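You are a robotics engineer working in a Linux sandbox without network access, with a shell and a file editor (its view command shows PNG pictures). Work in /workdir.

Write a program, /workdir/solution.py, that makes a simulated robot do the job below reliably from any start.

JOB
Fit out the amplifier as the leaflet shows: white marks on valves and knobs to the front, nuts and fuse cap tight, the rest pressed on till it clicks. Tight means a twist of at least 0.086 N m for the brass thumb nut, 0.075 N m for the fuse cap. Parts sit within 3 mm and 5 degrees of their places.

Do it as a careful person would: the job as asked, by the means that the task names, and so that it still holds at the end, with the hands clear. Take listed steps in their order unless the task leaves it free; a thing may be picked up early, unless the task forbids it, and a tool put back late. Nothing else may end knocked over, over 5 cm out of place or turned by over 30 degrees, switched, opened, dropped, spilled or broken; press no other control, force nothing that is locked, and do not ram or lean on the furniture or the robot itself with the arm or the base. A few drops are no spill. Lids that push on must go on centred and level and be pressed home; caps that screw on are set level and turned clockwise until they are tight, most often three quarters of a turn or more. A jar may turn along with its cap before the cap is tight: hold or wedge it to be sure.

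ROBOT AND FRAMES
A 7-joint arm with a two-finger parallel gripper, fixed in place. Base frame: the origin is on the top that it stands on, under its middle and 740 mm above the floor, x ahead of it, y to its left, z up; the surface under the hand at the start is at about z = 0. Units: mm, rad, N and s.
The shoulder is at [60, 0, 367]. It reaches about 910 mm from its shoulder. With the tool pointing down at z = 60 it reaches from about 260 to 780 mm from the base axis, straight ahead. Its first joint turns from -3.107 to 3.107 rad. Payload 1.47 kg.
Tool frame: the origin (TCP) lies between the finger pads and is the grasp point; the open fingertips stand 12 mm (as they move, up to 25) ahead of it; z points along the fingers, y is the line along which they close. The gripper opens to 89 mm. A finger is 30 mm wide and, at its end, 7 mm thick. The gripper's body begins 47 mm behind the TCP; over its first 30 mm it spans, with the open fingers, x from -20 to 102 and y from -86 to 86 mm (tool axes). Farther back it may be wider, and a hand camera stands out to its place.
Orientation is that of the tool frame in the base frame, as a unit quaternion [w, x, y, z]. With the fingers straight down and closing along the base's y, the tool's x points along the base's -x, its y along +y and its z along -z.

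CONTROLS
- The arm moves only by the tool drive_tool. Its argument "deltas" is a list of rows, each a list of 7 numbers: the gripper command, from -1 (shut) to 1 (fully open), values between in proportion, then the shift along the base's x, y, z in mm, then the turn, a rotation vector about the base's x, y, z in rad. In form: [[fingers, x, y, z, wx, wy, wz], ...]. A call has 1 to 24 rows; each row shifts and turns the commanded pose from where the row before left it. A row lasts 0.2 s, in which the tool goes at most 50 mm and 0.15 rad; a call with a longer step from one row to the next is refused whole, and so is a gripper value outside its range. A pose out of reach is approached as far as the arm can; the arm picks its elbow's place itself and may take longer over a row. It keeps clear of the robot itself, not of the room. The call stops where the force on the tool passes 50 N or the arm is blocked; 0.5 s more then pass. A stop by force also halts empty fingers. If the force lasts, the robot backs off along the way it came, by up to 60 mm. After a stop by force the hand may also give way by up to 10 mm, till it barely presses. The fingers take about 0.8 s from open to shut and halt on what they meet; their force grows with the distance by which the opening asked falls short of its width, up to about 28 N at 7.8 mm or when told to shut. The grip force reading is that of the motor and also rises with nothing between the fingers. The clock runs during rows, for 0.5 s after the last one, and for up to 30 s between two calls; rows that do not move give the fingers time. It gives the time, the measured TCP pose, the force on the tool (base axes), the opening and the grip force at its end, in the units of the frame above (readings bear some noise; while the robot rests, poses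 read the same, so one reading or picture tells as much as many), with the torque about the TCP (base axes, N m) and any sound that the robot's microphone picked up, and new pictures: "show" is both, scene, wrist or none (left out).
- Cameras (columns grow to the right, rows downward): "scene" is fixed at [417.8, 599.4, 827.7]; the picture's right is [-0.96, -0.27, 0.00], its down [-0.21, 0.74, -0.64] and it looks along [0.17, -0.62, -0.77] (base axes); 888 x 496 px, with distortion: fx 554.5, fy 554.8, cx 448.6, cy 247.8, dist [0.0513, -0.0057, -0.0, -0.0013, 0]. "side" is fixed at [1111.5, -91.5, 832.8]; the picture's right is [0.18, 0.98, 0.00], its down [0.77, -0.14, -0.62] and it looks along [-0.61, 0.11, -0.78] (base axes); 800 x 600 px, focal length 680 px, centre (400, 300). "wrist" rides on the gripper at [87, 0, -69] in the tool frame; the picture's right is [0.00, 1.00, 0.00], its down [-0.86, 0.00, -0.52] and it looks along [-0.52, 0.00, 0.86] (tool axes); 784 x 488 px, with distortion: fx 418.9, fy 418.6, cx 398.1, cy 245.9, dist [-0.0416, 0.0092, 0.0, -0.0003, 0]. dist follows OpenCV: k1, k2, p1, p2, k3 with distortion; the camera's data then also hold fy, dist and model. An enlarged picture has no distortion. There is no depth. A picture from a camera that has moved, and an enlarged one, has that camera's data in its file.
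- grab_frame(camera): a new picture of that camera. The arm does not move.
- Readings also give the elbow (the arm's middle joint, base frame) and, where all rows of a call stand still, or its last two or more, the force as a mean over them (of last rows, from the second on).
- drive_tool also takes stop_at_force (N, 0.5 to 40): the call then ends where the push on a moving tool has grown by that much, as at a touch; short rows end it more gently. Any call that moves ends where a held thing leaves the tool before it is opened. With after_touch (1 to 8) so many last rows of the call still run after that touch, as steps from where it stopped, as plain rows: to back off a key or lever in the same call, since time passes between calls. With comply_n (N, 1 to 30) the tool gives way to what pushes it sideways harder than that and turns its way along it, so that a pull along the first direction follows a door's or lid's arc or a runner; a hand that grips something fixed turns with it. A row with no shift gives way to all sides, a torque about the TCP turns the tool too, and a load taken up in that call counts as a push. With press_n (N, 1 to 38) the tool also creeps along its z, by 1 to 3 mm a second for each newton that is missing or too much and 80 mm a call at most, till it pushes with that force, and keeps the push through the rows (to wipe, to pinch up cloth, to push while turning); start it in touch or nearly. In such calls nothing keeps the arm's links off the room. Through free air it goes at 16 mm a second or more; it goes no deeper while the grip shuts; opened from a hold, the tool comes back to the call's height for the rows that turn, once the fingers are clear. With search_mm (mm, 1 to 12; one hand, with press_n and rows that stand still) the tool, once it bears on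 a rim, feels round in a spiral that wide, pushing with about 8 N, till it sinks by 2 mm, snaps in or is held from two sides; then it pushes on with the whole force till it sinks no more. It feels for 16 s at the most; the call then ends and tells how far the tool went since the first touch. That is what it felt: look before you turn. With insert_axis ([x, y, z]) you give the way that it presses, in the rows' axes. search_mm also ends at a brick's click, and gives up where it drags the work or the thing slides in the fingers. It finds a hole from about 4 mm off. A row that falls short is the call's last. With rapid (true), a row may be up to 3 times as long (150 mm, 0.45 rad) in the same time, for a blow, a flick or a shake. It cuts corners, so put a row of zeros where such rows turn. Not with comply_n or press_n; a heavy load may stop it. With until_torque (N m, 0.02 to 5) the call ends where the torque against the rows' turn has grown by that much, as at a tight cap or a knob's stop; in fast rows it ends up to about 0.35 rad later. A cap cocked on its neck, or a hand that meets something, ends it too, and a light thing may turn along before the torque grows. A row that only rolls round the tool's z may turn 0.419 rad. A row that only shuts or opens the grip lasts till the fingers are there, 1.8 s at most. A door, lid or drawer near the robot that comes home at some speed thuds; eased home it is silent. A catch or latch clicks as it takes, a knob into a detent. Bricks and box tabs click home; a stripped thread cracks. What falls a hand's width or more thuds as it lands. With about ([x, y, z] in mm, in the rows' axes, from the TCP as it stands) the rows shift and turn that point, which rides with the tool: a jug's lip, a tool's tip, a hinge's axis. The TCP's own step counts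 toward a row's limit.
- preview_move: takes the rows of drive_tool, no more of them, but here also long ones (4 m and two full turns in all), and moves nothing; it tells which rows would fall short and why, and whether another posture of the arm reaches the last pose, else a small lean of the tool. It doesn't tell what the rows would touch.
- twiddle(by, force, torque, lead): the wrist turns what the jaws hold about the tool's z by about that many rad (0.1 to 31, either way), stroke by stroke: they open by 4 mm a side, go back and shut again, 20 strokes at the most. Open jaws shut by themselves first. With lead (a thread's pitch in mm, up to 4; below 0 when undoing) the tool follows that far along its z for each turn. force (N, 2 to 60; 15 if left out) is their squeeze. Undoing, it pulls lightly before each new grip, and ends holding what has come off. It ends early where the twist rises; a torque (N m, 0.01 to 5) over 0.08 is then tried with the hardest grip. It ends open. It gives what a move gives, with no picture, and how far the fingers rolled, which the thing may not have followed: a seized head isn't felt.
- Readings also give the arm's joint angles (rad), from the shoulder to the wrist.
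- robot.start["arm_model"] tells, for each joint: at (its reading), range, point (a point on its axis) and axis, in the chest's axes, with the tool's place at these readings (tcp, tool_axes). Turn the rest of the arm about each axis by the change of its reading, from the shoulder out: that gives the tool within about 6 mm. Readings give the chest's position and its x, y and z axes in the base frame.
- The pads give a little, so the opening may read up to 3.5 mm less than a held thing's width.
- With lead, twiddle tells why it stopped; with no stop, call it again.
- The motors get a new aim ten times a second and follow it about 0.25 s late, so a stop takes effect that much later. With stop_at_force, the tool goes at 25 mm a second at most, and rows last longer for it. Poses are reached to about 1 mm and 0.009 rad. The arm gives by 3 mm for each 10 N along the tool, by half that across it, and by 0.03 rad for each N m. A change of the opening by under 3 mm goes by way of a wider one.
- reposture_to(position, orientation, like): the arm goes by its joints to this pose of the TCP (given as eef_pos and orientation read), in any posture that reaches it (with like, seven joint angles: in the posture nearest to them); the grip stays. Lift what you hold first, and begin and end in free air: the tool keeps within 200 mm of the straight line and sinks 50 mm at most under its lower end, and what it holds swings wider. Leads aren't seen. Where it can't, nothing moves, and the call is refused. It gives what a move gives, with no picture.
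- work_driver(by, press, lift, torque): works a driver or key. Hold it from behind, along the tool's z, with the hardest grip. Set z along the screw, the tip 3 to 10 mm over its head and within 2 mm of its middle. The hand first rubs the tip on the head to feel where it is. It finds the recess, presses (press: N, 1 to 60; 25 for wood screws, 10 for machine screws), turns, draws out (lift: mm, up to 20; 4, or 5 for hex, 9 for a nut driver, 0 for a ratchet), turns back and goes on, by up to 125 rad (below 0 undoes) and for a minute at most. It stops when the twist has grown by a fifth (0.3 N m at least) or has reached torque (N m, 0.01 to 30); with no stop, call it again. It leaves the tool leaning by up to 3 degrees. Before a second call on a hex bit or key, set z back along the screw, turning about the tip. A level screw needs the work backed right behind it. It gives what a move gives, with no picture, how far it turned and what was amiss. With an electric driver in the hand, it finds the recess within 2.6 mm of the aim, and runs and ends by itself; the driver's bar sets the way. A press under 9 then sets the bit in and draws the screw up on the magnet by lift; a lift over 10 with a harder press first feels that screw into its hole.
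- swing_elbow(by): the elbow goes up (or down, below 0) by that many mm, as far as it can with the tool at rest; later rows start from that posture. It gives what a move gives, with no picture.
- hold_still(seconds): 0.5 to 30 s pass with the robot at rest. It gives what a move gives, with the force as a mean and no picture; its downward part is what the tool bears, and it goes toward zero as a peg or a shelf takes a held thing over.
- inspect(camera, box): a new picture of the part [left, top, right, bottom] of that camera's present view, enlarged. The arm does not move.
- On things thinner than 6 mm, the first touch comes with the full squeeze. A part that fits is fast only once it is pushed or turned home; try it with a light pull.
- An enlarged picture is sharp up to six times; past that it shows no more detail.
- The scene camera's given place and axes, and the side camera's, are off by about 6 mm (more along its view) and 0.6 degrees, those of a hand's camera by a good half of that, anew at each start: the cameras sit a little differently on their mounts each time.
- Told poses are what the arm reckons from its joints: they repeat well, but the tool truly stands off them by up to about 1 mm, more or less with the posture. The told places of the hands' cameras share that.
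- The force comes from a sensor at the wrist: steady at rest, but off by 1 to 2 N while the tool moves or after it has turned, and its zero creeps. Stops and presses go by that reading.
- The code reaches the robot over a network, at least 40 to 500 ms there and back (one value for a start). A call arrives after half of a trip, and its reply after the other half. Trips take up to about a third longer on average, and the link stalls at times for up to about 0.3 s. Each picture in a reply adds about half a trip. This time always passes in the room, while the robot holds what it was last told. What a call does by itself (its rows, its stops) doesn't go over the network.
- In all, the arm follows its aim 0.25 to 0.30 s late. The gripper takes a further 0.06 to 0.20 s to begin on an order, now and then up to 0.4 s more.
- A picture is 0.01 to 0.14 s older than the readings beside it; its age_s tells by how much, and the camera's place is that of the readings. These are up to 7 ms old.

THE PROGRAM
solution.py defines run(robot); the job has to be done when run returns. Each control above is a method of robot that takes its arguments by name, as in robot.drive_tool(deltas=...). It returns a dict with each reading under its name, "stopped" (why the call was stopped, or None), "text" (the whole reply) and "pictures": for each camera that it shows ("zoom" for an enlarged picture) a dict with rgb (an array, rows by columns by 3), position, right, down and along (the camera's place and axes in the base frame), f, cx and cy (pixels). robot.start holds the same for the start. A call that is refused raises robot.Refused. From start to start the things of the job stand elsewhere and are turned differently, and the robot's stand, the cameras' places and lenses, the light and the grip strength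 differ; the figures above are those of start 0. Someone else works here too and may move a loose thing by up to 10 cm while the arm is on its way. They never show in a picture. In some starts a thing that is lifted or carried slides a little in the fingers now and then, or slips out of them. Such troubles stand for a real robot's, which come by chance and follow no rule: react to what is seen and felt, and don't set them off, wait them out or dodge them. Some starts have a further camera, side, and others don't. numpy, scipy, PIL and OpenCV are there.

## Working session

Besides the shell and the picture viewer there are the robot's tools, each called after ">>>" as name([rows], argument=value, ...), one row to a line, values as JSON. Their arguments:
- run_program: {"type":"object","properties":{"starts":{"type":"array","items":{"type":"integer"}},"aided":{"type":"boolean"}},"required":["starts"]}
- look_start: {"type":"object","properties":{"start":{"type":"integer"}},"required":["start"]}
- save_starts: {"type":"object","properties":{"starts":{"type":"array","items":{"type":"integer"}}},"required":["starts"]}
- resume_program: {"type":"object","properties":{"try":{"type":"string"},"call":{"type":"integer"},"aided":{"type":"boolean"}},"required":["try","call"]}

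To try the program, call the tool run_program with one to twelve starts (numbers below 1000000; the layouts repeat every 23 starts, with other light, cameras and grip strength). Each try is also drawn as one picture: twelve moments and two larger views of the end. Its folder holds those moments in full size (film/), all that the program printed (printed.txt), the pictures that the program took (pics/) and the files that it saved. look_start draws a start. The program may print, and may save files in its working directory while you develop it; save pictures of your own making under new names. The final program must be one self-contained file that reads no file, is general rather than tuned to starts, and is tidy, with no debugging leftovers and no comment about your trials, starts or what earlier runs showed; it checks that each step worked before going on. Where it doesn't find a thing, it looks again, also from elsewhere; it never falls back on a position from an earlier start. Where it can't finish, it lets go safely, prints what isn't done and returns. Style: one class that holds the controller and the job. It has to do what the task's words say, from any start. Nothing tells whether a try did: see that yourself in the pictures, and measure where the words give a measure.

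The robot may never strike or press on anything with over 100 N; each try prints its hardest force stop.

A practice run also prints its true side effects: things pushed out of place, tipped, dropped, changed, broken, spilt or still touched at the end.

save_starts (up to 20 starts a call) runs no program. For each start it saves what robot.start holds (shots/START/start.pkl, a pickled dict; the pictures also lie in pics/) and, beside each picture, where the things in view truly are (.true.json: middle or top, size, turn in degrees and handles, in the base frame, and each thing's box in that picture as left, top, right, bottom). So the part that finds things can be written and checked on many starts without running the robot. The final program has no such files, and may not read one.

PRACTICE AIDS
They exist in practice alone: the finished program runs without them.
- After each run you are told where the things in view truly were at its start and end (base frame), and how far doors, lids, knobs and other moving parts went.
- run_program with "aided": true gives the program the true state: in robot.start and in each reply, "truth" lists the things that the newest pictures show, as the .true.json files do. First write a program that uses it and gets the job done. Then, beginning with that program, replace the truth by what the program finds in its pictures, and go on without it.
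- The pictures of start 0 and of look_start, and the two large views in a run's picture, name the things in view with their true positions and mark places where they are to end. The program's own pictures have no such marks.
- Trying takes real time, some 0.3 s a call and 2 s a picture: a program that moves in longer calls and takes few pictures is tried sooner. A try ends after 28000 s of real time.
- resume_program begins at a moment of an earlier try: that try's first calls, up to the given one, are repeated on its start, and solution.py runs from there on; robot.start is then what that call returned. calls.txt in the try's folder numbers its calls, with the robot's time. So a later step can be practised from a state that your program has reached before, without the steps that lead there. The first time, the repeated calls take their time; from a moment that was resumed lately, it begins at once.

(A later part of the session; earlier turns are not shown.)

```bash
cd /workdir && ls && wc -l main.py && sed -n 1,420p main.py
```

```text
__pycache__
brief.sh
data.py
dev.py
exp.py
lib.py
main.py
mont.py
pics
rig.py
runs
shots
solution.py
src
start0
t1.py
t10.py
t11.py
t12.py
t13.py
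t14.py
t15.py
t16.py
t17.py
t2.py
t20.py
t21.py
t22.py
t23.py
t24.py
t3.py
t4.py
t5.py
t6.py
t7.py
t8.py
t9.py
tw.py
view
vis.py
wall.py
1137 main.py
"""Fits out the valve amplifier in the order of its leaflet.

Lengths are in mm, angles in rad, forces in N. The chassis frame has its origin on the top
plate in the middle of the socket row, x to the right as seen from the front, y to the back.
A part's frame has its origin under its axis, on the surface that it stands on, z up.
"""
from functools import lru_cache
from itertools import product
from types import SimpleNamespace as Record

import cv2
import numpy as np
from scipy.optimize import least_squares
from scipy.spatial.transform import Rotation as Rot

UP = np.array([0.0, 0.0, 1.0])
SHOULDER = np.array([60.0, 0.0, 367.0])
UPPER_ARM, FOREARM = 297.0, 352.0
ELBOW_UP = [0.0, -0.1, 0.0, 2.0, 0.0, 1.2, 0.0]
WRIST_RANGE = 2.75
FULL_OPENING = 88.8
PLUMB_LEAN = 0.543
STILL = np.zeros(6)

MAT_COLOUR = np.array([90, 155, 122], "f4")
MAT_THICKNESS = 12.0
PLATE_HEIGHT = 50.0
SOCKET_TOP = 15.0
SOCKET_X = (-90.0, -31.0, 31.0, 90.0)
TILE = 40
PLAIN_MARK = 0.2
LIKELY = 0.5
PIN_HOLES = [(8.73 * np.cos(a), 8.73 * np.sin(a)) for a in np.radians(np.arange(22.5, 360, 45))]


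# Obstacles on and round the chassis: x, y, half length, half width, corner radius, top.
FIXTURES = ([(0, 0, 2000, 2000, 0, -PLATE_HEIGHT), (0, 8, 123, 86, 5, 0), (0, 62, 26, 18, 5, 44),
             (-96, -54, 0, 0, 8, 18), (-52, -54, 0, 0, 5, 7)]
            + [(x, 0, 0, 0, 15, SOCKET_TOP) for x in SOCKET_X]
            + [(x, 62, 0, 0, 19, 10) for x in (-90, 90)]
            + [(x, 62, 0, 0, 3, 56) for x in (-22, 22)]
            + [(x, -54, 0, 0, 3, 14) for x in (0, 70)]
            + [(-22, 370 + 20 * i, 220, 197, 5, 40 * i - 20) for i in range(7)])


def shape_of(rims=(), walls=(), holes=(), lines=(), **more):
    """Edges: rims (z, radius, side), walls (z, z, radius), holes (x, y, z, radius) and lines."""
    return Record(rims=rims, walls=walls, holes=holes, lines=lines, **more)


def kind_of(name, seats, radius, height, width, tips, entry, rest=0.0, half=(0, 0), cup=None,
            mark=None, thread=None, **more):
    """A kind of part.

    width is what the pads span with the fingertips at the height tips. Its foot meets the
    seat at the height entry over the plate and ends at rest. tints are rims of a known colour.
    """
    return shape_of(name=name, seats=seats, radius=radius, height=height, width=width, tips=tips,
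                    entry=entry, rest=rest, half=half, cup=cup, mark=mark, thread=thread, **more)


def valve(colour, dome):
    return dict(rims=[(15.6, 15.9, "near"), (33.9, 15.95, "near"), (34.9, 14, "near"),
                      (44, 11.85, "near"), (dome - 14, 11.85, "near"), (dome, 12.3, "all")],
                walls=[(17, 31, 15.9)], mark=((0, -16, 19), (0, -16, 31)),
                tints=[(colour, 34, 15, "near"), ("grey", dome, 6, "all")],
                cup=Record(radius=18, top=15, rims=[(0, 17.9, "near")], walls=[]))


def knurled(radius, top):
    return dict(rims=[(top - 0.6, radius + 0.65, "far"), (top, radius, "near"),
                      (top - 1, radius + 0.85, "near"), (0.4, radius + 0.85, "near")], walls=[(1, top - 1, radius + 0.87)],
                tints=[("black", top, radius - 2, "all")])


SOCKET = shape_of(holes=[(x, y, 0, 1.5) for x, y in PIN_HOLES] + [(0, 0, 0, 4.2)])
COVER = kind_of("transformer cover", [(0, 62)], 4, 47, 70, 25, 44, half=(31, 23),
                holes=[(x, 0, 47, 2.9) for x in (-22, 22)], tints=[("black", 47, 14, "all")],
                lines=[((-30, y, 47), (30, y, 47)) for y in (-27, 27)]
                + [((x, -22, 47), (x, 22, 47)) for x in (-35, 35)])
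NUT = kind_of("brass thumb nut", [(-22, 62), (22, 62)], 9, 14, 17.5, 5, 56, rest=47,
              rims=[(14, 8.38, "all"), (14, 2.72, "all"), (4.4, 8.87, "near")],
              walls=[(5, 13, 8.95)], tints=[("brass", 14, 5.5, "all")],
              thread=Record(pitch=0.8, tight=0.086, aim=0.135))
CAPACITOR = kind_of("capacitor", [(-90, 62), (90, 62)], 15, 48, 30, 22, 10,
                    rims=[(48, 10.7, "all"), (47, 14.9, "far"), (1.4, 15, "near")],
                    walls=[(3, 45, 14.9)], tints=[("blue", 47.5, 12.8, "all")])
SMALL_VALVE = kind_of("small valve", [(-31, 0), (31, 0)], 16, 82, 28.5, 38, 14, **valve("maroon", 76.3))
LARGE_VALVE = kind_of("large valve", [(-90, 0), (90, 0)], 17, 104, 32.5, 47, 14, **valve("black", 97.3))
GUARD = kind_of("valve guard", [(-90, 0), (90, 0)], 22.5, 76, 45, 58, 10,
                rims=[(76, 22.4, "all"), (76, 19.83, "all"), (9.35, 22.4, "near"),
                      (62, 22.4, "near"), (62, 19.83, "far")],
                walls=[(62, 75, 22.4)], tints=[("grey", 76, 21.1, "all")])
FUSE = kind_of("fuse", [(-96, -54)], 3, 32, 6, 23, 18, rims=[(32, 2.5, "all"), (25.5, 3.05, "near")],
               walls=[(13, 25, 2.9)], tints=[("grey", 12, 6.7, "near")],
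               cup=Record(radius=10, top=12, walls=[(1, 11, 8.9)],
                          rims=[(12, 8.95, "all"), (12, 4.4, "near"), (0, 8.9, "near")]))
FUSE_CAP = kind_of("fuse cap", [(-96, -54)], 11, 24, 22, 10, 18, rest=12, **knurled(10, 24),
                   thread=Record(pitch=1.5, tight=0.075, aim=0.16))
LENS = kind_of("lamp lens", [(-52, -54)], 8.5, 15, 17, 3, 7, walls=[(1, 11, 8.44)],
               rims=[(15, 4.97, "all"), (11.5, 8.46, "all"), (0, 8.44, "near")],
               tints=[("red", 14, 5.5, "all")])
LARGE_KNOB = kind_of("large knob", [(0, -54)], 18, 20, 36, 5, 14, rest=3, **knurled(17, 20),
                     mark=((0, -5, 20), (0, -16, 20)))
SMALL_KNOB = kind_of("small knob", [(70, -54)], 11, 18, 22, 5, 14, rest=3, **knurled(10, 18),
                     mark=((0, -4, 18), (0, -9, 18)))
LEAFLET = (COVER, NUT, CAPACITOR, SMALL_VALVE, LARGE_VALVE, GUARD, FUSE, FUSE_CAP, LENS,
           LARGE_KNOB, SMALL_KNOB)


def wrap(angle):
    return (angle + np.pi) % (2 * np.pi) - np.pi


def unit(vectors):
    return vectors / np.linalg.norm(vectors, axis=-1, keepdims=True)


def level(angles):
    """Level unit vectors at these compass angles."""
    return np.stack([np.cos(angles), np.sin(angles), np.zeros_like(angles)], axis=-1)


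def spin(angle):
    return Rot.from_rotvec(angle * UP)


def downward(yaw, lean=0.0):
    """Fingers down with the camera's side towards yaw, then leant towards that side."""
    return spin(yaw) * Rot.from_rotvec([np.pi, 0, 0]) * Rot.from_rotvec([0, lean, 0])


def heading(turn):
    """The yaw of a tool orientation made by downward()."""
    closing = turn.apply([0, 1, 0])
    return np.arctan2(closing[0], -closing[1])


def bearing(point):
    return np.arctan2(point[1] - SHOULDER[1], point[0] - SHOULDER[0])


def wrist_angle(point, turn):
    return wrap(heading(turn) - bearing(point))


def wrist_place(point, turn):
    """Where the arm's wrist lies from the shoulder at this pose of the tool."""
    axis = turn.apply(UP)
    arm = point - 247 * axis - SHOULDER
    return arm - 76 * unit(arm - (arm @ axis) * axis)


def spare_reach(point, turn):
    return UPPER_ARM + FOREARM - np.linalg.norm(wrist_place(point, turn))


def elbow_room(point, turn):
    """How much farther the raised elbow may swing back at this pose; a wall may be close."""
    wrist = wrist_place(point, turn)
    length = np.linalg.norm(wrist)
    fold = (UPPER_ARM ** 2 + length ** 2 - FOREARM ** 2) / (2 * UPPER_ARM * length)
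    return 130 + UPPER_ARM * np.cos(np.arcsin(wrist[2] / length) + np.arccos(np.clip(fold, -1, 1)))


def reachable(point, turn):
    return (elbow_room(point, turn) > 0 and spare_reach(point, turn) > 5
            and abs(wrist_angle(point, turn)) < WRIST_RANGE
            and abs(bearing(SHOULDER + wrist_place(point, turn))) < 1.1)


def within_reach(point, turn):
    """The point, shifted away from the robot or towards it as far as the arm needs."""
    outward = level(bearing(point))
    while elbow_room(point, turn) < 0 and np.linalg.norm(point[:2]) < 600:
        point = point + 4 * outward
    while spare_reach(point, turn) < 5 and np.linalg.norm(point[:2]) > 600:
        point = point - 4 * outward
    return point


def fingertip(opening):
    """How far the fingertips stand ahead of the TCP."""
    return np.sqrt(55 ** 2 - (opening / 2 - 9) ** 2) - 30


@lru_cache(maxsize=None)
def hand_points(opening):
    """Points on the hand and its camera, in the tool frame."""
    tip, side = fingertip(opening), opening / 2
    boxes = [((-26, 26), (0, 52), (-43, -43)), ((-32, 32), (0, 52), (-85, -85)),
             ((-38, 38), (0, 52), (-125, -125)), ((-45, 45), (0, 52), (-170, -170)),
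             ((-58, -33), (0, 15), (-88, -77)), ((72, 110), (0, 16), (-90, -58)),
             ((30, 72), (0, 12), (-80, -80)),
             ((-16, 16), (side, side + 7), (tip - 40, tip)),
             ((-9, 9), (side + 14, side + 14), (tip - 40, tip - 9)),
             ((-15, 15), (side + 19, side + 19), (tip - 50, tip - 38)),
             ((-8, 8), (side + 19, side + 36), (tip - 60, tip - 50)),
             ((-8, 8), (side + 36, side + 53), (tip - 75, tip - 60))]
    half = np.array([point for box in boxes for point in product(
        *(np.linspace(low, high, int(np.ceil((high - low) / 11)) + 1) for low, high in box))])
    return np.vstack([half, half * [1, -1, 1]])


def project(view, points):
    local = (points - view.position) @ view.axes.T
    return (local[..., :2] / np.maximum(local[..., 2:], 1) * view.f + view.centre).astype("f4")


def on_plane(view, pixels, height):
    """The points at this height that these pixels show."""
    rays = (pixels - view.centre) / view.f @ view.axes[:2] + view.axes[2]
    return view.position + rays * ((height - view.position[2]) / rays[..., 2:])


def sample(image, pixels):
    """The image's values at a table of pixels, NaN outside of it."""
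    return cv2.remap(image, np.ascontiguousarray(pixels), None, cv2.INTER_LINEAR,
                     borderValue=(np.nan,) * 4)


def outline(shape, eye, origin, turn):
    """Points on the edges of a shape that show from eye, and the edges' directions."""
    local = turn.inv().apply(eye - origin)
    facing, distance = np.arctan2(local[1], local[0]), np.hypot(local[0], local[1])
    points, directions = [], []

    def add_arc(centre, radius, first, last):
        count = int(np.clip((last - first) * radius / 1.5, 4, 32))
        angles = facing + first + (np.arange(count) + 0.5) / count * (last - first)
        points.append(centre + radius * level(angles))
        directions.append(level(angles + np.pi / 2))

    def add_line(start, end):
        count = int(np.clip(np.linalg.norm(end - start) / 2, 2, 24))
        points.append(start + np.outer((np.arange(count) + 0.5) / count, end - start))
        directions.append(np.tile(unit(end - start), (count, 1)))

    for height, radius, side in shape.rims:
        flank = np.arccos(min(1.0, radius / max(distance, 1e-3)))
        first, last = {"all": (-np.pi, np.pi), "near": (-flank, flank),
                       "far": (flank, 2 * np.pi - flank)}[side]
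        if last - first < 0.5:
            first, last = -np.pi, np.pi
        add_arc(height * UP, radius, first, last)
    for x, y, height, radius in shape.holes:
        add_arc(np.array([x, y, height]), radius, -np.pi, np.pi)
    for low, high, radius in shape.walls:
        if distance > radius + 0.15 * local[2]:
            for sign in (-1, 1):
                foot = radius * level(facing + sign * np.arccos(radius / distance))
                add_line(foot + low * UP, foot + high * UP)
    for start, end in shape.lines:
        add_line(np.array(start, float), np.array(end, float))
    return origin + turn.apply(np.vstack(points)), turn.apply(np.vstack(directions))


def edge_offsets(view, points, directions, reach):
    """How far the picture's edges lie from these points, and along which normals."""
    rays = points - view.position
    normals = unit(np.cross(rays, directions))
    pixel = np.linalg.norm(rays[0]) / view.f
    count = int(max(4, 2 * reach / pixel))
    steps = np.arange(-count, count + 1) * pixel / 2
    strip = sample(view.light, project(view, points[:, None] + steps[:, None] * normals[:, None]))
    slope = np.nan_to_num(np.linalg.norm(np.gradient(strip, axis=1), axis=2))
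    contrast = slope / np.nan_to_num(strip.mean(axis=2) + 0.003, nan=1) ** 0.7
    rising = np.diff(slope, axis=1) > 0
    peaks = contrast[:, 1:-1] * (rising[:, :-1] & ~rising[:, 1:])
    best = (np.sqrt(peaks) * (1.5 - np.abs(steps[1:-1]) / steps[-1])).argmax(axis=1)
    rows = np.arange(len(points))
    before, at, after = (slope[rows, best + i] for i in range(3))
    offsets = steps[best + 1] + pixel / 4 * (before - after) / (before - 2 * at + after - 1e-9)
    strength = peaks[rows, best]
    return offsets, normals, strength ** 2 / (strength ** 2 + 0.012 ** 2)


def fit_pose(shape, views, origin, turn, spread, axes=np.eye(3), reaches=(1.6, 1.0, 0.6, 0.4)):
    """Moves a shape's outline onto the pictures' edges.

    spread is how far it may shift along and turn about each of axes. Returns the origin,
    the turn and the share of the outline that lies on edges.
    """
    moved = np.zeros(6)
    stiffness = np.diag(1 / np.maximum(spread, 1e-6) ** 2)
    for reach in reaches:
        slopes, offsets, weights = [], [], []
        for view in views:
            points, directions = outline(shape, view.position, origin, turn)
            offset, normals, weight = edge_offsets(view, points, directions, reach)
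            slopes.append(np.c_[normals @ axes.T, np.cross(points - origin, normals) @ axes.T])
            offsets.append(np.where(weight > 0, offset, 0))
            weights.append(weight)
        slopes, offsets, weights = np.vstack(slopes), np.hstack(offsets), np.hstack(weights)
        step = np.zeros(6)
        for _ in range(6):
            misses = offsets - slopes @ step
            weighted = slopes.T * weights / (1 + (3 * misses / reach) ** 2) ** 2 / 0.3 ** 2
            step = np.linalg.solve(weighted @ slopes + stiffness,
                                   weighted @ offsets - stiffness @ moved)
        moved += step
        origin, turn = origin + step[:3] @ axes, Rot.from_rotvec(step[3:] @ axes) * turn
    return origin, turn, np.mean(weights * (np.abs(misses) < reach * 0.6))


def socket_matches(view, centre, yaw, half, pitch, turns=(0.0,)):
    """How well a valve socket matches at each point of a level patch, and those points."""
    def patch(half):
        steps = np.arange(-int(half / pitch), int(half / pitch) + 1) * pitch
        return np.dstack([*np.meshgrid(steps, steps), np.zeros((len(steps),) * 2)])

    points, face = centre + patch(half) @ spin(yaw).as_matrix().T, patch(13)
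    grey = np.nan_to_num(sample(view.smooth, project(view, points))).mean(axis=2)
    matches = []
    for turn in turns:
        gap = np.min([np.linalg.norm(face - spin(turn).apply([x, y, z]), axis=2) - radius
                      for x, y, z, radius in SOCKET.holes], axis=0)
        template = np.clip(gap / pitch + 0.5, 0, 1).astype("f4")
        matches.append(cv2.matchTemplate(grey, template, cv2.TM_CCOEFF_NORMED))
    border = len(face) // 2
    return np.max(matches, axis=0), points[border:-border, border:-border]


def is_green(rgb):
    red, green, blue = np.moveaxis(rgb.astype("f4"), -1, 0)
    return (green > 1.25 * red + 4) & (green > 1.03 * blue) & (blue > 0.85 * red)


def footprint(kind):
    """The radius that a loose part surely takes up."""
    return kind.cup.radius if kind.cup else kind.radius + min(kind.half)


def standing(kind):
    """The shape of a loose part, with the cup that it stands in."""
    if kind.cup:
        return shape_of(rims=kind.rims + kind.cup.rims, walls=kind.walls + kind.cup.walls)
    return kind


def digest(view, point):
    """The picture at 1.5 pixels to the mm round point, as edge directions and colours."""
    scale = min(1.0, 1.5 * np.linalg.norm(point - view.position) / view.f)
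    rgb = cv2.resize(view.rgb, None, fx=scale, fy=scale, interpolation=cv2.INTER_AREA).astype("f4")
    mat = is_green(rgb)
    if mat.mean() > 0.05:
        rgb *= MAT_COLOUR / np.median(rgb[mat], axis=0)
    smooth = cv2.GaussianBlur(rgb, (0, 0), 0.8)
    down, across = np.gradient(smooth, axis=(0, 1))
    tensor = np.dstack([down ** 2 - across ** 2, -2 * across * down]).reshape(*mat.shape, 2, 3)
    power = cv2.GaussianBlur((down ** 2 + across ** 2).sum(axis=2), (0, 0), 1.5)
    edges = cv2.GaussianBlur(tensor.sum(axis=3), (0, 0), 1.5) / (power + 40)[..., None]
    red, green, blue = np.moveaxis(smooth, 2, 0) + 8
    grey = smooth.max(axis=2) + 8 < 1.3 * (smooth.min(axis=2) + 12)
    colours = {"grey": grey & (green > 70), "black": grey & (green < 160),
               "red": red > 1.5 * green, "maroon": red > 1.13 * green,
               "blue": (blue > 1.25 * green) & (blue > 1.4 * red),
               "brass": (red > green) & (green > 0.67 * red) & (green > 1.1 * blue) | (red > 215)
               & (green > 215)}
    return Record(position=view.position, axes=view.axes, f=view.f * scale, edges=edges,
                  centre=(view.centre + 0.5) * scale - 0.5,
                  colours={name: mask.astype("f4") for name, mask in colours.items()})


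def edge_match(shape, digested, origin, turn, shifts=np.zeros((1, 3))):
    """How well the picture's edges suit a shape at origin plus each of shifts."""
    points, directions = outline(shape, digested.position, origin, turn)
    dx, dy = unit(project(digested, points + directions) - project(digested, points)).T
    edges = np.nan_to_num(sample(digested.edges, project(digested, points + shifts[:, None])))
    return (edges * np.c_[dx * dx - dy * dy, 2 * dx * dy]).sum(axis=2).mean(axis=1)


def tint_match(kind, digested, origin, turn, shifts=np.zeros((1, 3))):
    """How well the picture's colours suit a part at origin plus each of shifts."""
    shares = []
    for colour, *rim in kind.tints:
        points = outline(shape_of([rim]), digested.position, origin, turn)[0] + shifts[:, None]
        shares.append(np.nan_to_num(sample(digested.colours[colour], project(digested, points))))
    return np.prod([share.mean(axis=1) for share in shares], axis=0)


def likeness(kind, shape, digests, origin, turn, shifts=np.zeros((1, 3))):
    """Edges and colours together, as the best pictures have them; 0.5 and more is a find."""
    edges = [edge_match(shape, digested, origin, turn, shifts) for digested in digests]
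    tints = [tint_match(kind, digested, origin, turn, shifts) for digested in digests]
    return np.sort(edges, axis=0)[-2:].mean(axis=0) * (0.5 + 0.5 * np.max(tints, axis=0))


def spot_parts(kind, views, digests, tiles, frame):
    """Parts of this kind that seem to stand on these tiles of the bench, with their scores."""
    shape = standing(kind)
    shifts = np.array(list(product(np.arange(-TILE, TILE + 1, 4) / 2, repeat=2)))
    shifts = np.c_[shifts, np.zeros(len(shifts))]
    turns = [frame * spin(angle) for angle in np.arange(0, np.pi if kind is COVER else 0.1, np.pi / 18)]
    for tile in tiles:
        tints = [tint_match(kind, each, tile, turns[0], shifts) for each in digests]
        near = shifts[np.max(tints, axis=0) > 0.5]
        if not len(near):
            continue
        scores = np.array([likeness(kind, shape, digests, tile, turn, near) for turn in turns])
        turn, shift = np.unravel_index(scores.argmax(), scores.shape)
        if scores.max() < 0.3:
            continue
        origin, turn, _ = fit_pose(shape, views, tile + near[shift], turns[turn],
                                   [2, 2, 0, 0, 0, 0.1 * (kind is COVER)], reaches=(3, 2, 1.3))
        score = likeness(kind, shape, digests, origin, turn)[0]
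        if kind is LARGE_VALVE and any(tint_match(SMALL_VALVE, each, origin, turn) > 0.6
                                       for each in digests):
            continue
        if kind in (LARGE_KNOB, SMALL_KNOB, FUSE_CAP):
            marks = [find_mark(kind, view, origin, turn) for view in views]
            angle, plain = sorted(marks, key=lambda mark: mark[1])[-2]
            if (plain > PLAIN_MARK) != (kind is not FUSE_CAP):
                continue
            turn = turn * spin(angle * (kind is not FUSE_CAP))
        yield Record(kind=kind, origin=origin, turn=turn, score=score, mark_seen=False)


def find_mark(kind, view, origin, turn):
    """The turn about the part's axis that brings its white mark onto the picture's, and how
```

```bash
cd /workdir && sed -n 420,800p main.py
```

```text
    """The turn about the part's axis that brings its white mark onto the picture's, and how
    plainly the mark shows."""
    angles = np.radians(np.arange(-180, 180, 1.0))
    stripe = np.linspace(*(kind.mark or ((0, -4, kind.height), (0, -9, kind.height))), 6)
    spins = turn.as_matrix() @ Rot.from_rotvec(np.outer(angles, UP)).as_matrix()
    left, middle, right = (
        np.nan_to_num(sample(view.smooth, project(
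            view, origin + (stripe + [x, 0, 0]) @ spins.transpose(0, 2, 1))).min(axis=2)).mean(axis=1)
        for x in (-2.6, 0, 2.6))
    contrast = (middle - np.maximum(left, right)) / (middle + 20)
    if kind.cup:
        contrast *= -spins[:, :, 1] @ unit((view.position - origin) * [1, 1, 0]) > 0.45
    best = angles[contrast.argmax()]
    weights = np.maximum(contrast - contrast.max() / 2, 0) * (np.abs(wrap(angles - best)) < 0.5)
    return best + weights @ wrap(angles - best) / (weights.sum() + 1e-9), contrast.max()


def hull_points(kind):
    """Points round a part's foot and top, in its own frame."""
    ring = level(np.arange(16) * np.pi / 8)
    foot = np.vstack([kind.radius * ring + np.sign(ring.round(3)) * [*kind.half, 0], [0, 0, 0]])
    return np.vstack([foot, foot + kind.height * UP])


class Fitter:
    """The robot's controller and the job."""

    def __init__(self, robot):
        self.robot = robot
        self.reading = robot.start
        self.aim = self.pose()
        self.opening = FULL_OPENING
        self.sounds = []
        self.camera_error = np.zeros(6)
        self.mount = None
        self.origin, self.frame = None, None
        self.loose, self.fitted, self.cups = [], [], []
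        self.held = None

    # Moving

    def pose(self):
        w, x, y, z = self.reading["orientation"]
        return np.array(self.reading["eef_pos"], float), Rot.from_quat([x, y, z, w])

    def note(self, reading):
        self.reading = reading
        for line in reading["text"].splitlines():
            if line.startswith("heard"):
                self.sounds.append(line)

    def drive(self, steps, **options):
        """Runs steps of a shift and a turn each; False if they were stopped."""
        grip = float(np.clip(2 * self.opening / FULL_OPENING - 1, -1, 1))
        rows = [[grip, *map(float, step)] for step in steps]
        for first in range(0, len(rows), 24):
            self.note(self.robot.drive_tool(deltas=rows[first:first + 24], show="none", **options))
            if self.reading["stopped"]:
                break
        if self.held and self.reading["opening"] < self.held.width - 4.5:
            name, self.held = self.held.kind.name, None
            self.aim = self.pose()
            raise RuntimeError(f"the {name} slipped out of the fingers")
        return not self.reading["stopped"]

    def grip(self, opening):
        self.opening = opening
        self.drive([STILL])

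    @staticmethod
    def path(start, goal, stride):
        """Poses from start to goal that turn the wrist the way that it can go."""
        yaw = (wrap(bearing(goal[0]) - bearing(start[0]))
               + wrist_angle(*goal) - wrist_angle(*start))
        rest = (spin(-yaw) * goal[1] * start[1].inv()).as_rotvec()
        count = int(np.ceil(max(np.linalg.norm(goal[0] - start[0]) / stride,
                                (abs(yaw) + np.linalg.norm(rest)) / 0.145, 1)))
        return [(start[0] + share * (goal[0] - start[0]),
                 spin(share * yaw) * Rot.from_rotvec(share * rest) * start[1])
                for share in np.linspace(0, 1, count + 1)]

    def follow(self, poses, **options):
        """Goes from the present aim through these poses; False if the tool did not get there."""
        steps = [[*(b[0] - a[0]), *(b[1] * a[1].inv()).as_rotvec()]
                 for a, b in zip([self.aim] + poses, poses)]
        free = self.drive(steps, **options)
        self.aim, goal = self.pose(), poses[-1]
        if not free or np.linalg.norm(self.aim[0] - goal[0]) > 3:
            return False
        self.aim = (self.aim[0] + goal[0]) / 2, Rot.concatenate([self.aim[1], goal[1]]).mean()
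        return True

    def move(self, point, turn=None, stride=30.0, **options):
        goal = np.array(point, float), self.aim[1] if turn is None else turn
        return self.follow(self.path(self.aim, goal, stride)[1:], **options)

    def rise(self, height, stride=30.0):
        return self.move(self.aim[0] + height * UP, stride=stride)

    def safe_heights(self, poses):
        """Heights at which the hand and its load pass over everything along these poses."""
        body = hand_points(round(max(self.reading["opening"], self.opening)))
        if self.held:
            load = self.held.offset + self.held.tilt.apply(hull_points(self.held.kind))
            body = np.vstack([body, load])
        obstacles, heights = self.obstacles(), []
        for point, turn in poses:
            beside, above = self.gaps(point + turn.apply(body), obstacles)
            heights.append(point[2] + max(0, 15 - above[beside < 22].min()))
        heights = np.minimum(np.maximum.accumulate(heights),
                             np.maximum.accumulate(heights[::-1])[::-1])
        index = np.arange(len(poses))
        return (heights - 25 * np.abs(index[:, None] - index)).max(axis=1)

    def travel(self, point, turn):
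        """Goes to a pose, over whatever stands in the way."""
        self.lift_elbow()
        route = self.path(self.aim, (point, turn), 30)
        for _ in range(2):
            route = [(within_reach(np.r_[at[:2], height], facing), facing)
                     for (at, facing), height in zip(route, self.safe_heights(route))]
        crossing = [pose for leg in zip(route, route[1:]) for pose in self.path(*leg, 45)[1:]]
        arrived = ((np.linalg.norm(route[0][0] - self.aim[0]) < 1 or self.move(*route[0]))
                   and self.follow(crossing)
                   and (np.linalg.norm(route[-1][0] - point) < 1 or self.move(point, turn, 20)))
        if not arrived:
            raise RuntimeError("the arm was held up on its way")

    def lift_elbow(self):
        """Brings the elbow back on top if it has drifted to one side."""
        across = level(bearing(SHOULDER + wrist_place(*self.pose())) + np.pi / 2)
        if abs((self.reading["elbow"] - SHOULDER) @ across) > 80:
            self.note(self.robot.swing_elbow(by=200))
            self.aim = self.pose()

    def align(self, point, turn, lever=np.zeros(3)):
        """Corrects a pose until the point at lever on the tool stands true to it."""
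        for _ in range(5):
            at, facing = self.pose()
            miss = point + turn.apply(lever) - at - facing.apply(lever)
            twist = (turn * facing.inv()).as_rotvec()
            if np.linalg.norm(miss[:2]) < 0.4 and abs(miss[2]) < 0.8 and np.linalg.norm(twist) < 0.015:
                break
            self.move(point, turn, 4)

    def raise_elbow(self, point, turn):
        x, y, z, w = turn.as_quat()
        like = np.array(ELBOW_UP) + [bearing(point), 0, 0, 0, 0, 0, -wrist_angle(point, turn)]
        self.note(self.robot.reposture_to(position=list(map(float, point)), like=like.tolist(),
                                          orientation=[float(w), float(x), float(y), float(z)]))
        self.aim = self.pose()

    # Looking

    def view_of(self, picture):
        """A picture with its camera, put right by what is known of the camera's mount."""
        left, _, right = np.linalg.svd([picture["right"], picture["down"], picture["along"]])
        view = Record(rgb=picture["rgb"], f=picture["f"], told=(picture["position"], left @ right),
                      centre=np.array([picture["cx"], picture["cy"]]))
        view.light = cv2.GaussianBlur((view.rgb.astype("f4") / 255) ** 2.2, (0, 0), 1.0)
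        view.smooth = 255 * view.light ** (1 / 2.2)
        return self.remount(view, self.camera_error)

    @staticmethod
    def remount(view, error):
        position, axes = view.told
        view.position = position + error[:3] @ axes
        view.axes = Rot.from_rotvec(error[3:]).as_matrix() @ axes
        return view

    def read_mount(self):
        """Notes where the wrist camera sits on the tool, and its lens."""
        view = self.view_of(self.robot.grab_frame(camera="wrist")["pictures"]["wrist"])
        point, turn = self.pose()
        self.mount = Record(position=turn.inv().apply(view.position - point), f=view.f,
                            axes=turn.inv().apply(view.axes), centre=view.centre,
                            size=np.array(view.rgb.shape[1::-1]))

    def vantage(self, target, yaw, lean, distance):
        """The tool's pose that has target in the middle of the wrist picture."""
        turn = downward(yaw, lean)
        return target - turn.apply(self.mount.position + distance * self.mount.axes[2]), turn

    def look(self, points):
        """An enlarged wrist picture of the region round these points."""
        point, turn = self.pose()
        pixels = project(self.mount, turn.inv().apply(np.array(points) - point))
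        low, high = pixels.min(axis=0) - 8, pixels.max(axis=0) + 8
        half = min(0.5, max(*((high - low) / self.mount.size / 2), 1 / 12)) * self.mount.size
        middle = np.clip((low + high) / 2, half, self.mount.size - half)
        box = [int(round(edge)) for edge in (*(middle - half), *(middle + half))]
        return self.view_of(self.robot.inspect(camera="wrist", box=box)["pictures"]["zoom"])

    # The chassis

    def on_chassis(self, *points):
        return self.origin + self.frame.apply(np.squeeze(points))

    def front(self):
        return self.frame.as_rotvec()[2] - np.pi / 2

    def likely_spots(self):
        """Where the fixed cameras show something large on a green mat, then the bench at large."""
        for name, picture in self.robot.start["pictures"].items():
            green = is_green(cv2.blur(picture["rgb"], (3, 3))).astype(np.uint8)
            count, labels, stats, _ = cv2.connectedComponentsWithStats(green)
            if name == "wrist" or count < 2:
                continue
            areas = stats[1:, cv2.CC_STAT_AREA]
            mat = np.isin(labels, 1 + np.flatnonzero(areas > areas.max() / 6)).astype(np.uint8)
            hull = cv2.fillConvexPoly(0 * mat, cv2.convexHull(cv2.findNonZero(mat)), 1)
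            middle = cv2.minMaxLoc(cv2.distanceTransform(hull & ~mat, cv2.DIST_L2, 5))[3]
            yield on_plane(self.view_of(picture), np.array(middle), PLATE_HEIGHT)
        for radius, angle in product((450, 650), (0, -0.5, 0.5, -1.0, 1.0)):
            yield radius * level(np.float64(angle))

    def spot_sockets(self, view, spot):
        """Sets the chassis frame from the row of four sockets, if the picture shows it."""
        match, points = socket_matches(view, spot, 0.0, 220, 0.5, np.radians([0, 11, 22, 34]))
        peaks = points[(match > 0.6) & (match == cv2.dilate(match, np.ones((41, 41))))]
        for left, right in product(peaks, peaks):
            length = np.linalg.norm(right - left)
            if abs(length / np.ptp(SOCKET_X) - 1) > 0.1:
                continue
            middle, frame = (left + right) / 2, spin(np.arctan2(*(right - left)[1::-1]))
            row = middle + np.outer(SOCKET_X, right - left) / np.ptp(SOCKET_X)
            ahead, behind = (np.mean(sample(view.smooth, project(view, middle + frame.apply(
                list(product((-12, 0, 12), (y - 5, y + 5), [0]))))[None])) for y in (-45, 62))
            if behind < ahead and np.linalg.norm(row[:, None] - peaks, axis=2).min(axis=1).max() < 4:
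                self.origin, self.frame = middle - SOCKET_TOP * UP, frame
                return True
        return False

    def find_chassis(self):
        point, _ = self.pose()
        self.move(within_reach(np.r_[point[:2], max(point[2], 350)], self.aim[1]))
        for spot in self.likely_spots():
            spot[2] = MAT_THICKNESS + PLATE_HEIGHT + SOCKET_TOP
            yaw = bearing(spot)
            point, turn = self.vantage(spot - 50 * level(yaw), yaw, 0.25, 370)
            point = within_reach(point, turn)
            try:
                self.raise_elbow(point, turn)
            except self.robot.Refused:
                self.move(point, turn)
            if self.spot_sockets(self.look(spot + 150 * level(np.arange(8) * np.pi / 4)), spot):
                return
        raise RuntimeError("the amplifier was not found")

    def sight_sockets(self, view):
        """(view, place in the row, pixel) for each socket that the picture shows."""
        for x in SOCKET_X:
            match, points = socket_matches(view, self.on_chassis([x, 0, SOCKET_TOP]),
                                           self.front(), 27, 0.25)
            if match.max() > 0.72:
                peak = np.maximum(match - 0.9 * match.max(), 0)
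                yield view, x, project(view, np.tensordot(peak, points, 2) / peak.sum())

    def adjust(self, sightings):
        """Solves for the chassis frame and the camera's mount; returns each sighting's misfit."""
        def misses(values):
            row = spin(values[9]) * self.frame
            gaps = [on_plane(self.remount(view, values[:6]), pixel, values[8] + SOCKET_TOP)
                    - values[6:9] - row.apply([x, 0, 0]) for view, x, pixel in sightings]
            return np.r_[np.array(gaps)[:, :2].ravel(), values[:3] * 0.05, values[3:6] * 30]

        fit = least_squares(misses, np.r_[self.camera_error, self.origin, 0], x_scale="jac",
                            loss="soft_l1", f_scale=0.3)
        self.camera_error, self.origin = fit.x[:6], fit.x[6:9]
        self.frame = spin(fit.x[9]) * self.frame
        return np.linalg.norm(fit.fun[:-6].reshape(-1, 2), axis=1)

    def calibrate(self):
        """Looks at the sockets from several sides."""
        sightings = []
        row = [[x, y, SOCKET_TOP] for x in (-108, 108) for y in (-18, 18)]
        stations = [(0, -2.4, 0.1), (0, -1.6, 0.45), (-60, -0.8, 0.1), (-105, 0, 0),
                    (0, 0, 0.5), (105, 0, 0), (0, 0, -0.1), (-30, 1.3, 0.2)]
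        for x, yaw, lean in stations:
            pose = self.vantage(self.on_chassis([x, 0, SOCKET_TOP]), self.front() + yaw, lean,
                                205 + 40 * lean)
            if reachable(*pose):
                self.travel(*pose)
                sightings += self.sight_sockets(self.look(self.on_chassis(*row)))
        if len(sightings) >= 10:
            sightings = [each for each, miss in zip(sightings, self.adjust(sightings)) if miss < 1]
        if len(sightings) < 10 or self.adjust(sightings).mean() > 0.8:
            raise RuntimeError("the amplifier could not be measured")

    # The loose parts

    def viewpoints(self, target, distance):
        """Poses that look down on target, the steepest first, each from a new place."""
        eyes = []
        for lean, aside in product((PLUMB_LEAN, 0.4, 0.25, 0.1, -0.05), (0, -100, 100)):
            spot = target + aside * level(bearing(target) + np.pi / 2)
            yaw = bearing(spot)
            point, turn = self.vantage(spot - 55 * level(yaw), yaw, lean, distance)
            eye = point + turn.apply(self.mount.position)
            if reachable(point, turn) and all(np.linalg.norm(eye - other) > 80 for other in eyes):
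                eyes.append(eye)
                yield point, turn

    def side_of(self, point):
        return np.sign((point - self.origin) @ self.frame.apply([1, 0, 0]))

    def scan(self, side, first):
        """What seems to stand on this side of the chassis, seen from three viewpoints."""
        middle = self.on_chassis([side * 260, -10, -PLATE_HEIGHT])
        corners = middle + self.frame.apply(list(product((-200, 200), (-170, 170), [0])))
        views = []
        self.opening = FULL_OPENING
        for pose in (list(self.viewpoints(middle, 380)) * 3)[first:first + 3]:
            self.travel(*pose)
            views.append(self.look(corners))
        digests = [digest(view, middle) for view in views]
        steps = np.arange(-520, 521, TILE)
        tiles = np.array(list(product(steps, steps, [-PLATE_HEIGHT])))
        x, y, _ = self.frame.inv().apply(tiles).T
        beside = (side * x > -TILE / 2) & (side * x < 470) & (np.abs(y + 15) < 200)
        tiles = self.origin + tiles[beside & ((np.abs(x) > 115) | (np.abs(y - 8) > 80))]
        return [part for kind in LEAFLET if self.count(kind, self.fitted) < len(kind.seats)
                for part in spot_parts(kind, views, digests, tiles, self.frame)]

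    @staticmethod
    def count(kind, parts):
        return sum(part.kind is kind for part in parts)

    def survey(self, sides):
        """Finds the parts that are still loose; looks from elsewhere while any is missing."""
        found = [part for part in self.loose if self.side_of(part.origin) not in sides]
        for first in (0, 3, 6):
            for side in sides:
                found += self.scan(side, first)
            self.loose = []
            for part in sorted(found, key=lambda part: -part.score):
                free = all(np.linalg.norm(part.origin - other.origin) > footprint(part.kind)
                           + footprint(other.kind) - 2 for other in self.loose)
                wanted = self.count(part.kind, self.loose + self.fitted) < len(part.kind.seats)
                if free and wanted and part.score > LIKELY:
                    self.loose.append(part)
            if len(self.loose + self.fitted) == sum(len(kind.seats) for kind in LEAFLET):
                return
            sides = (1, -1)

    def look_at(self, kind, origin, turn, margin=8):
        points = hull_points(kind)
        return self.look(origin + turn.apply(points + margin * unit(points - points.mean(axis=0))))

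    def sight(self, part):
        """Puts a loose part's place right from close by; False if it is not there."""
        kind, shape = part.kind, standing(part.kind)
        view = self.look_at(kind, part.origin, part.turn, 14)
        digested = digest(view, part.origin)
        shifts = np.array(list(product(range(-5, 6), range(-5, 6), [0])))
        scores = edge_match(shape, digested, part.origin, part.turn, shifts)
        origin, turn, _ = fit_pose(shape, [view], part.origin + shifts[scores.argmax()], part.turn,
                                   [1.5, 1.5, 0, 0, 0, 0.05 * (kind is COVER)])
        if edge_match(shape, digested, origin, turn)[0] < 0.45:
            return False
        part.origin, part.turn = origin, turn
        if kind.mark:
            angle, plain = find_mark(kind, view, origin, turn)
            part.mark_seen = plain > PLAIN_MARK
            part.turn = turn * spin(angle * part.mark_seen)
        return True

    # Planning

    def obstacles(self, without=None):
        """Rows of x, y, half length, half width, corner radius, top and yaw, in the base frame."""
        yaw = self.frame.as_rotvec()[2]
        rows = [(*self.on_chassis([x, y, 0])[:2], *size, self.origin[2] + top, yaw)
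                for x, y, *size, top in FIXTURES]
        rows += [(*origin[:2], 0, 0, cup.radius, origin[2] + cup.top, 0) for origin, cup in self.cups]
        rows += [(*part.origin[:2], *part.kind.half, part.kind.radius,
                  part.origin[2] + part.kind.height, part.turn.as_rotvec()[2])
                 for part in self.loose + self.fitted if part is not without]
        return np.array(rows)

    @staticmethod
```

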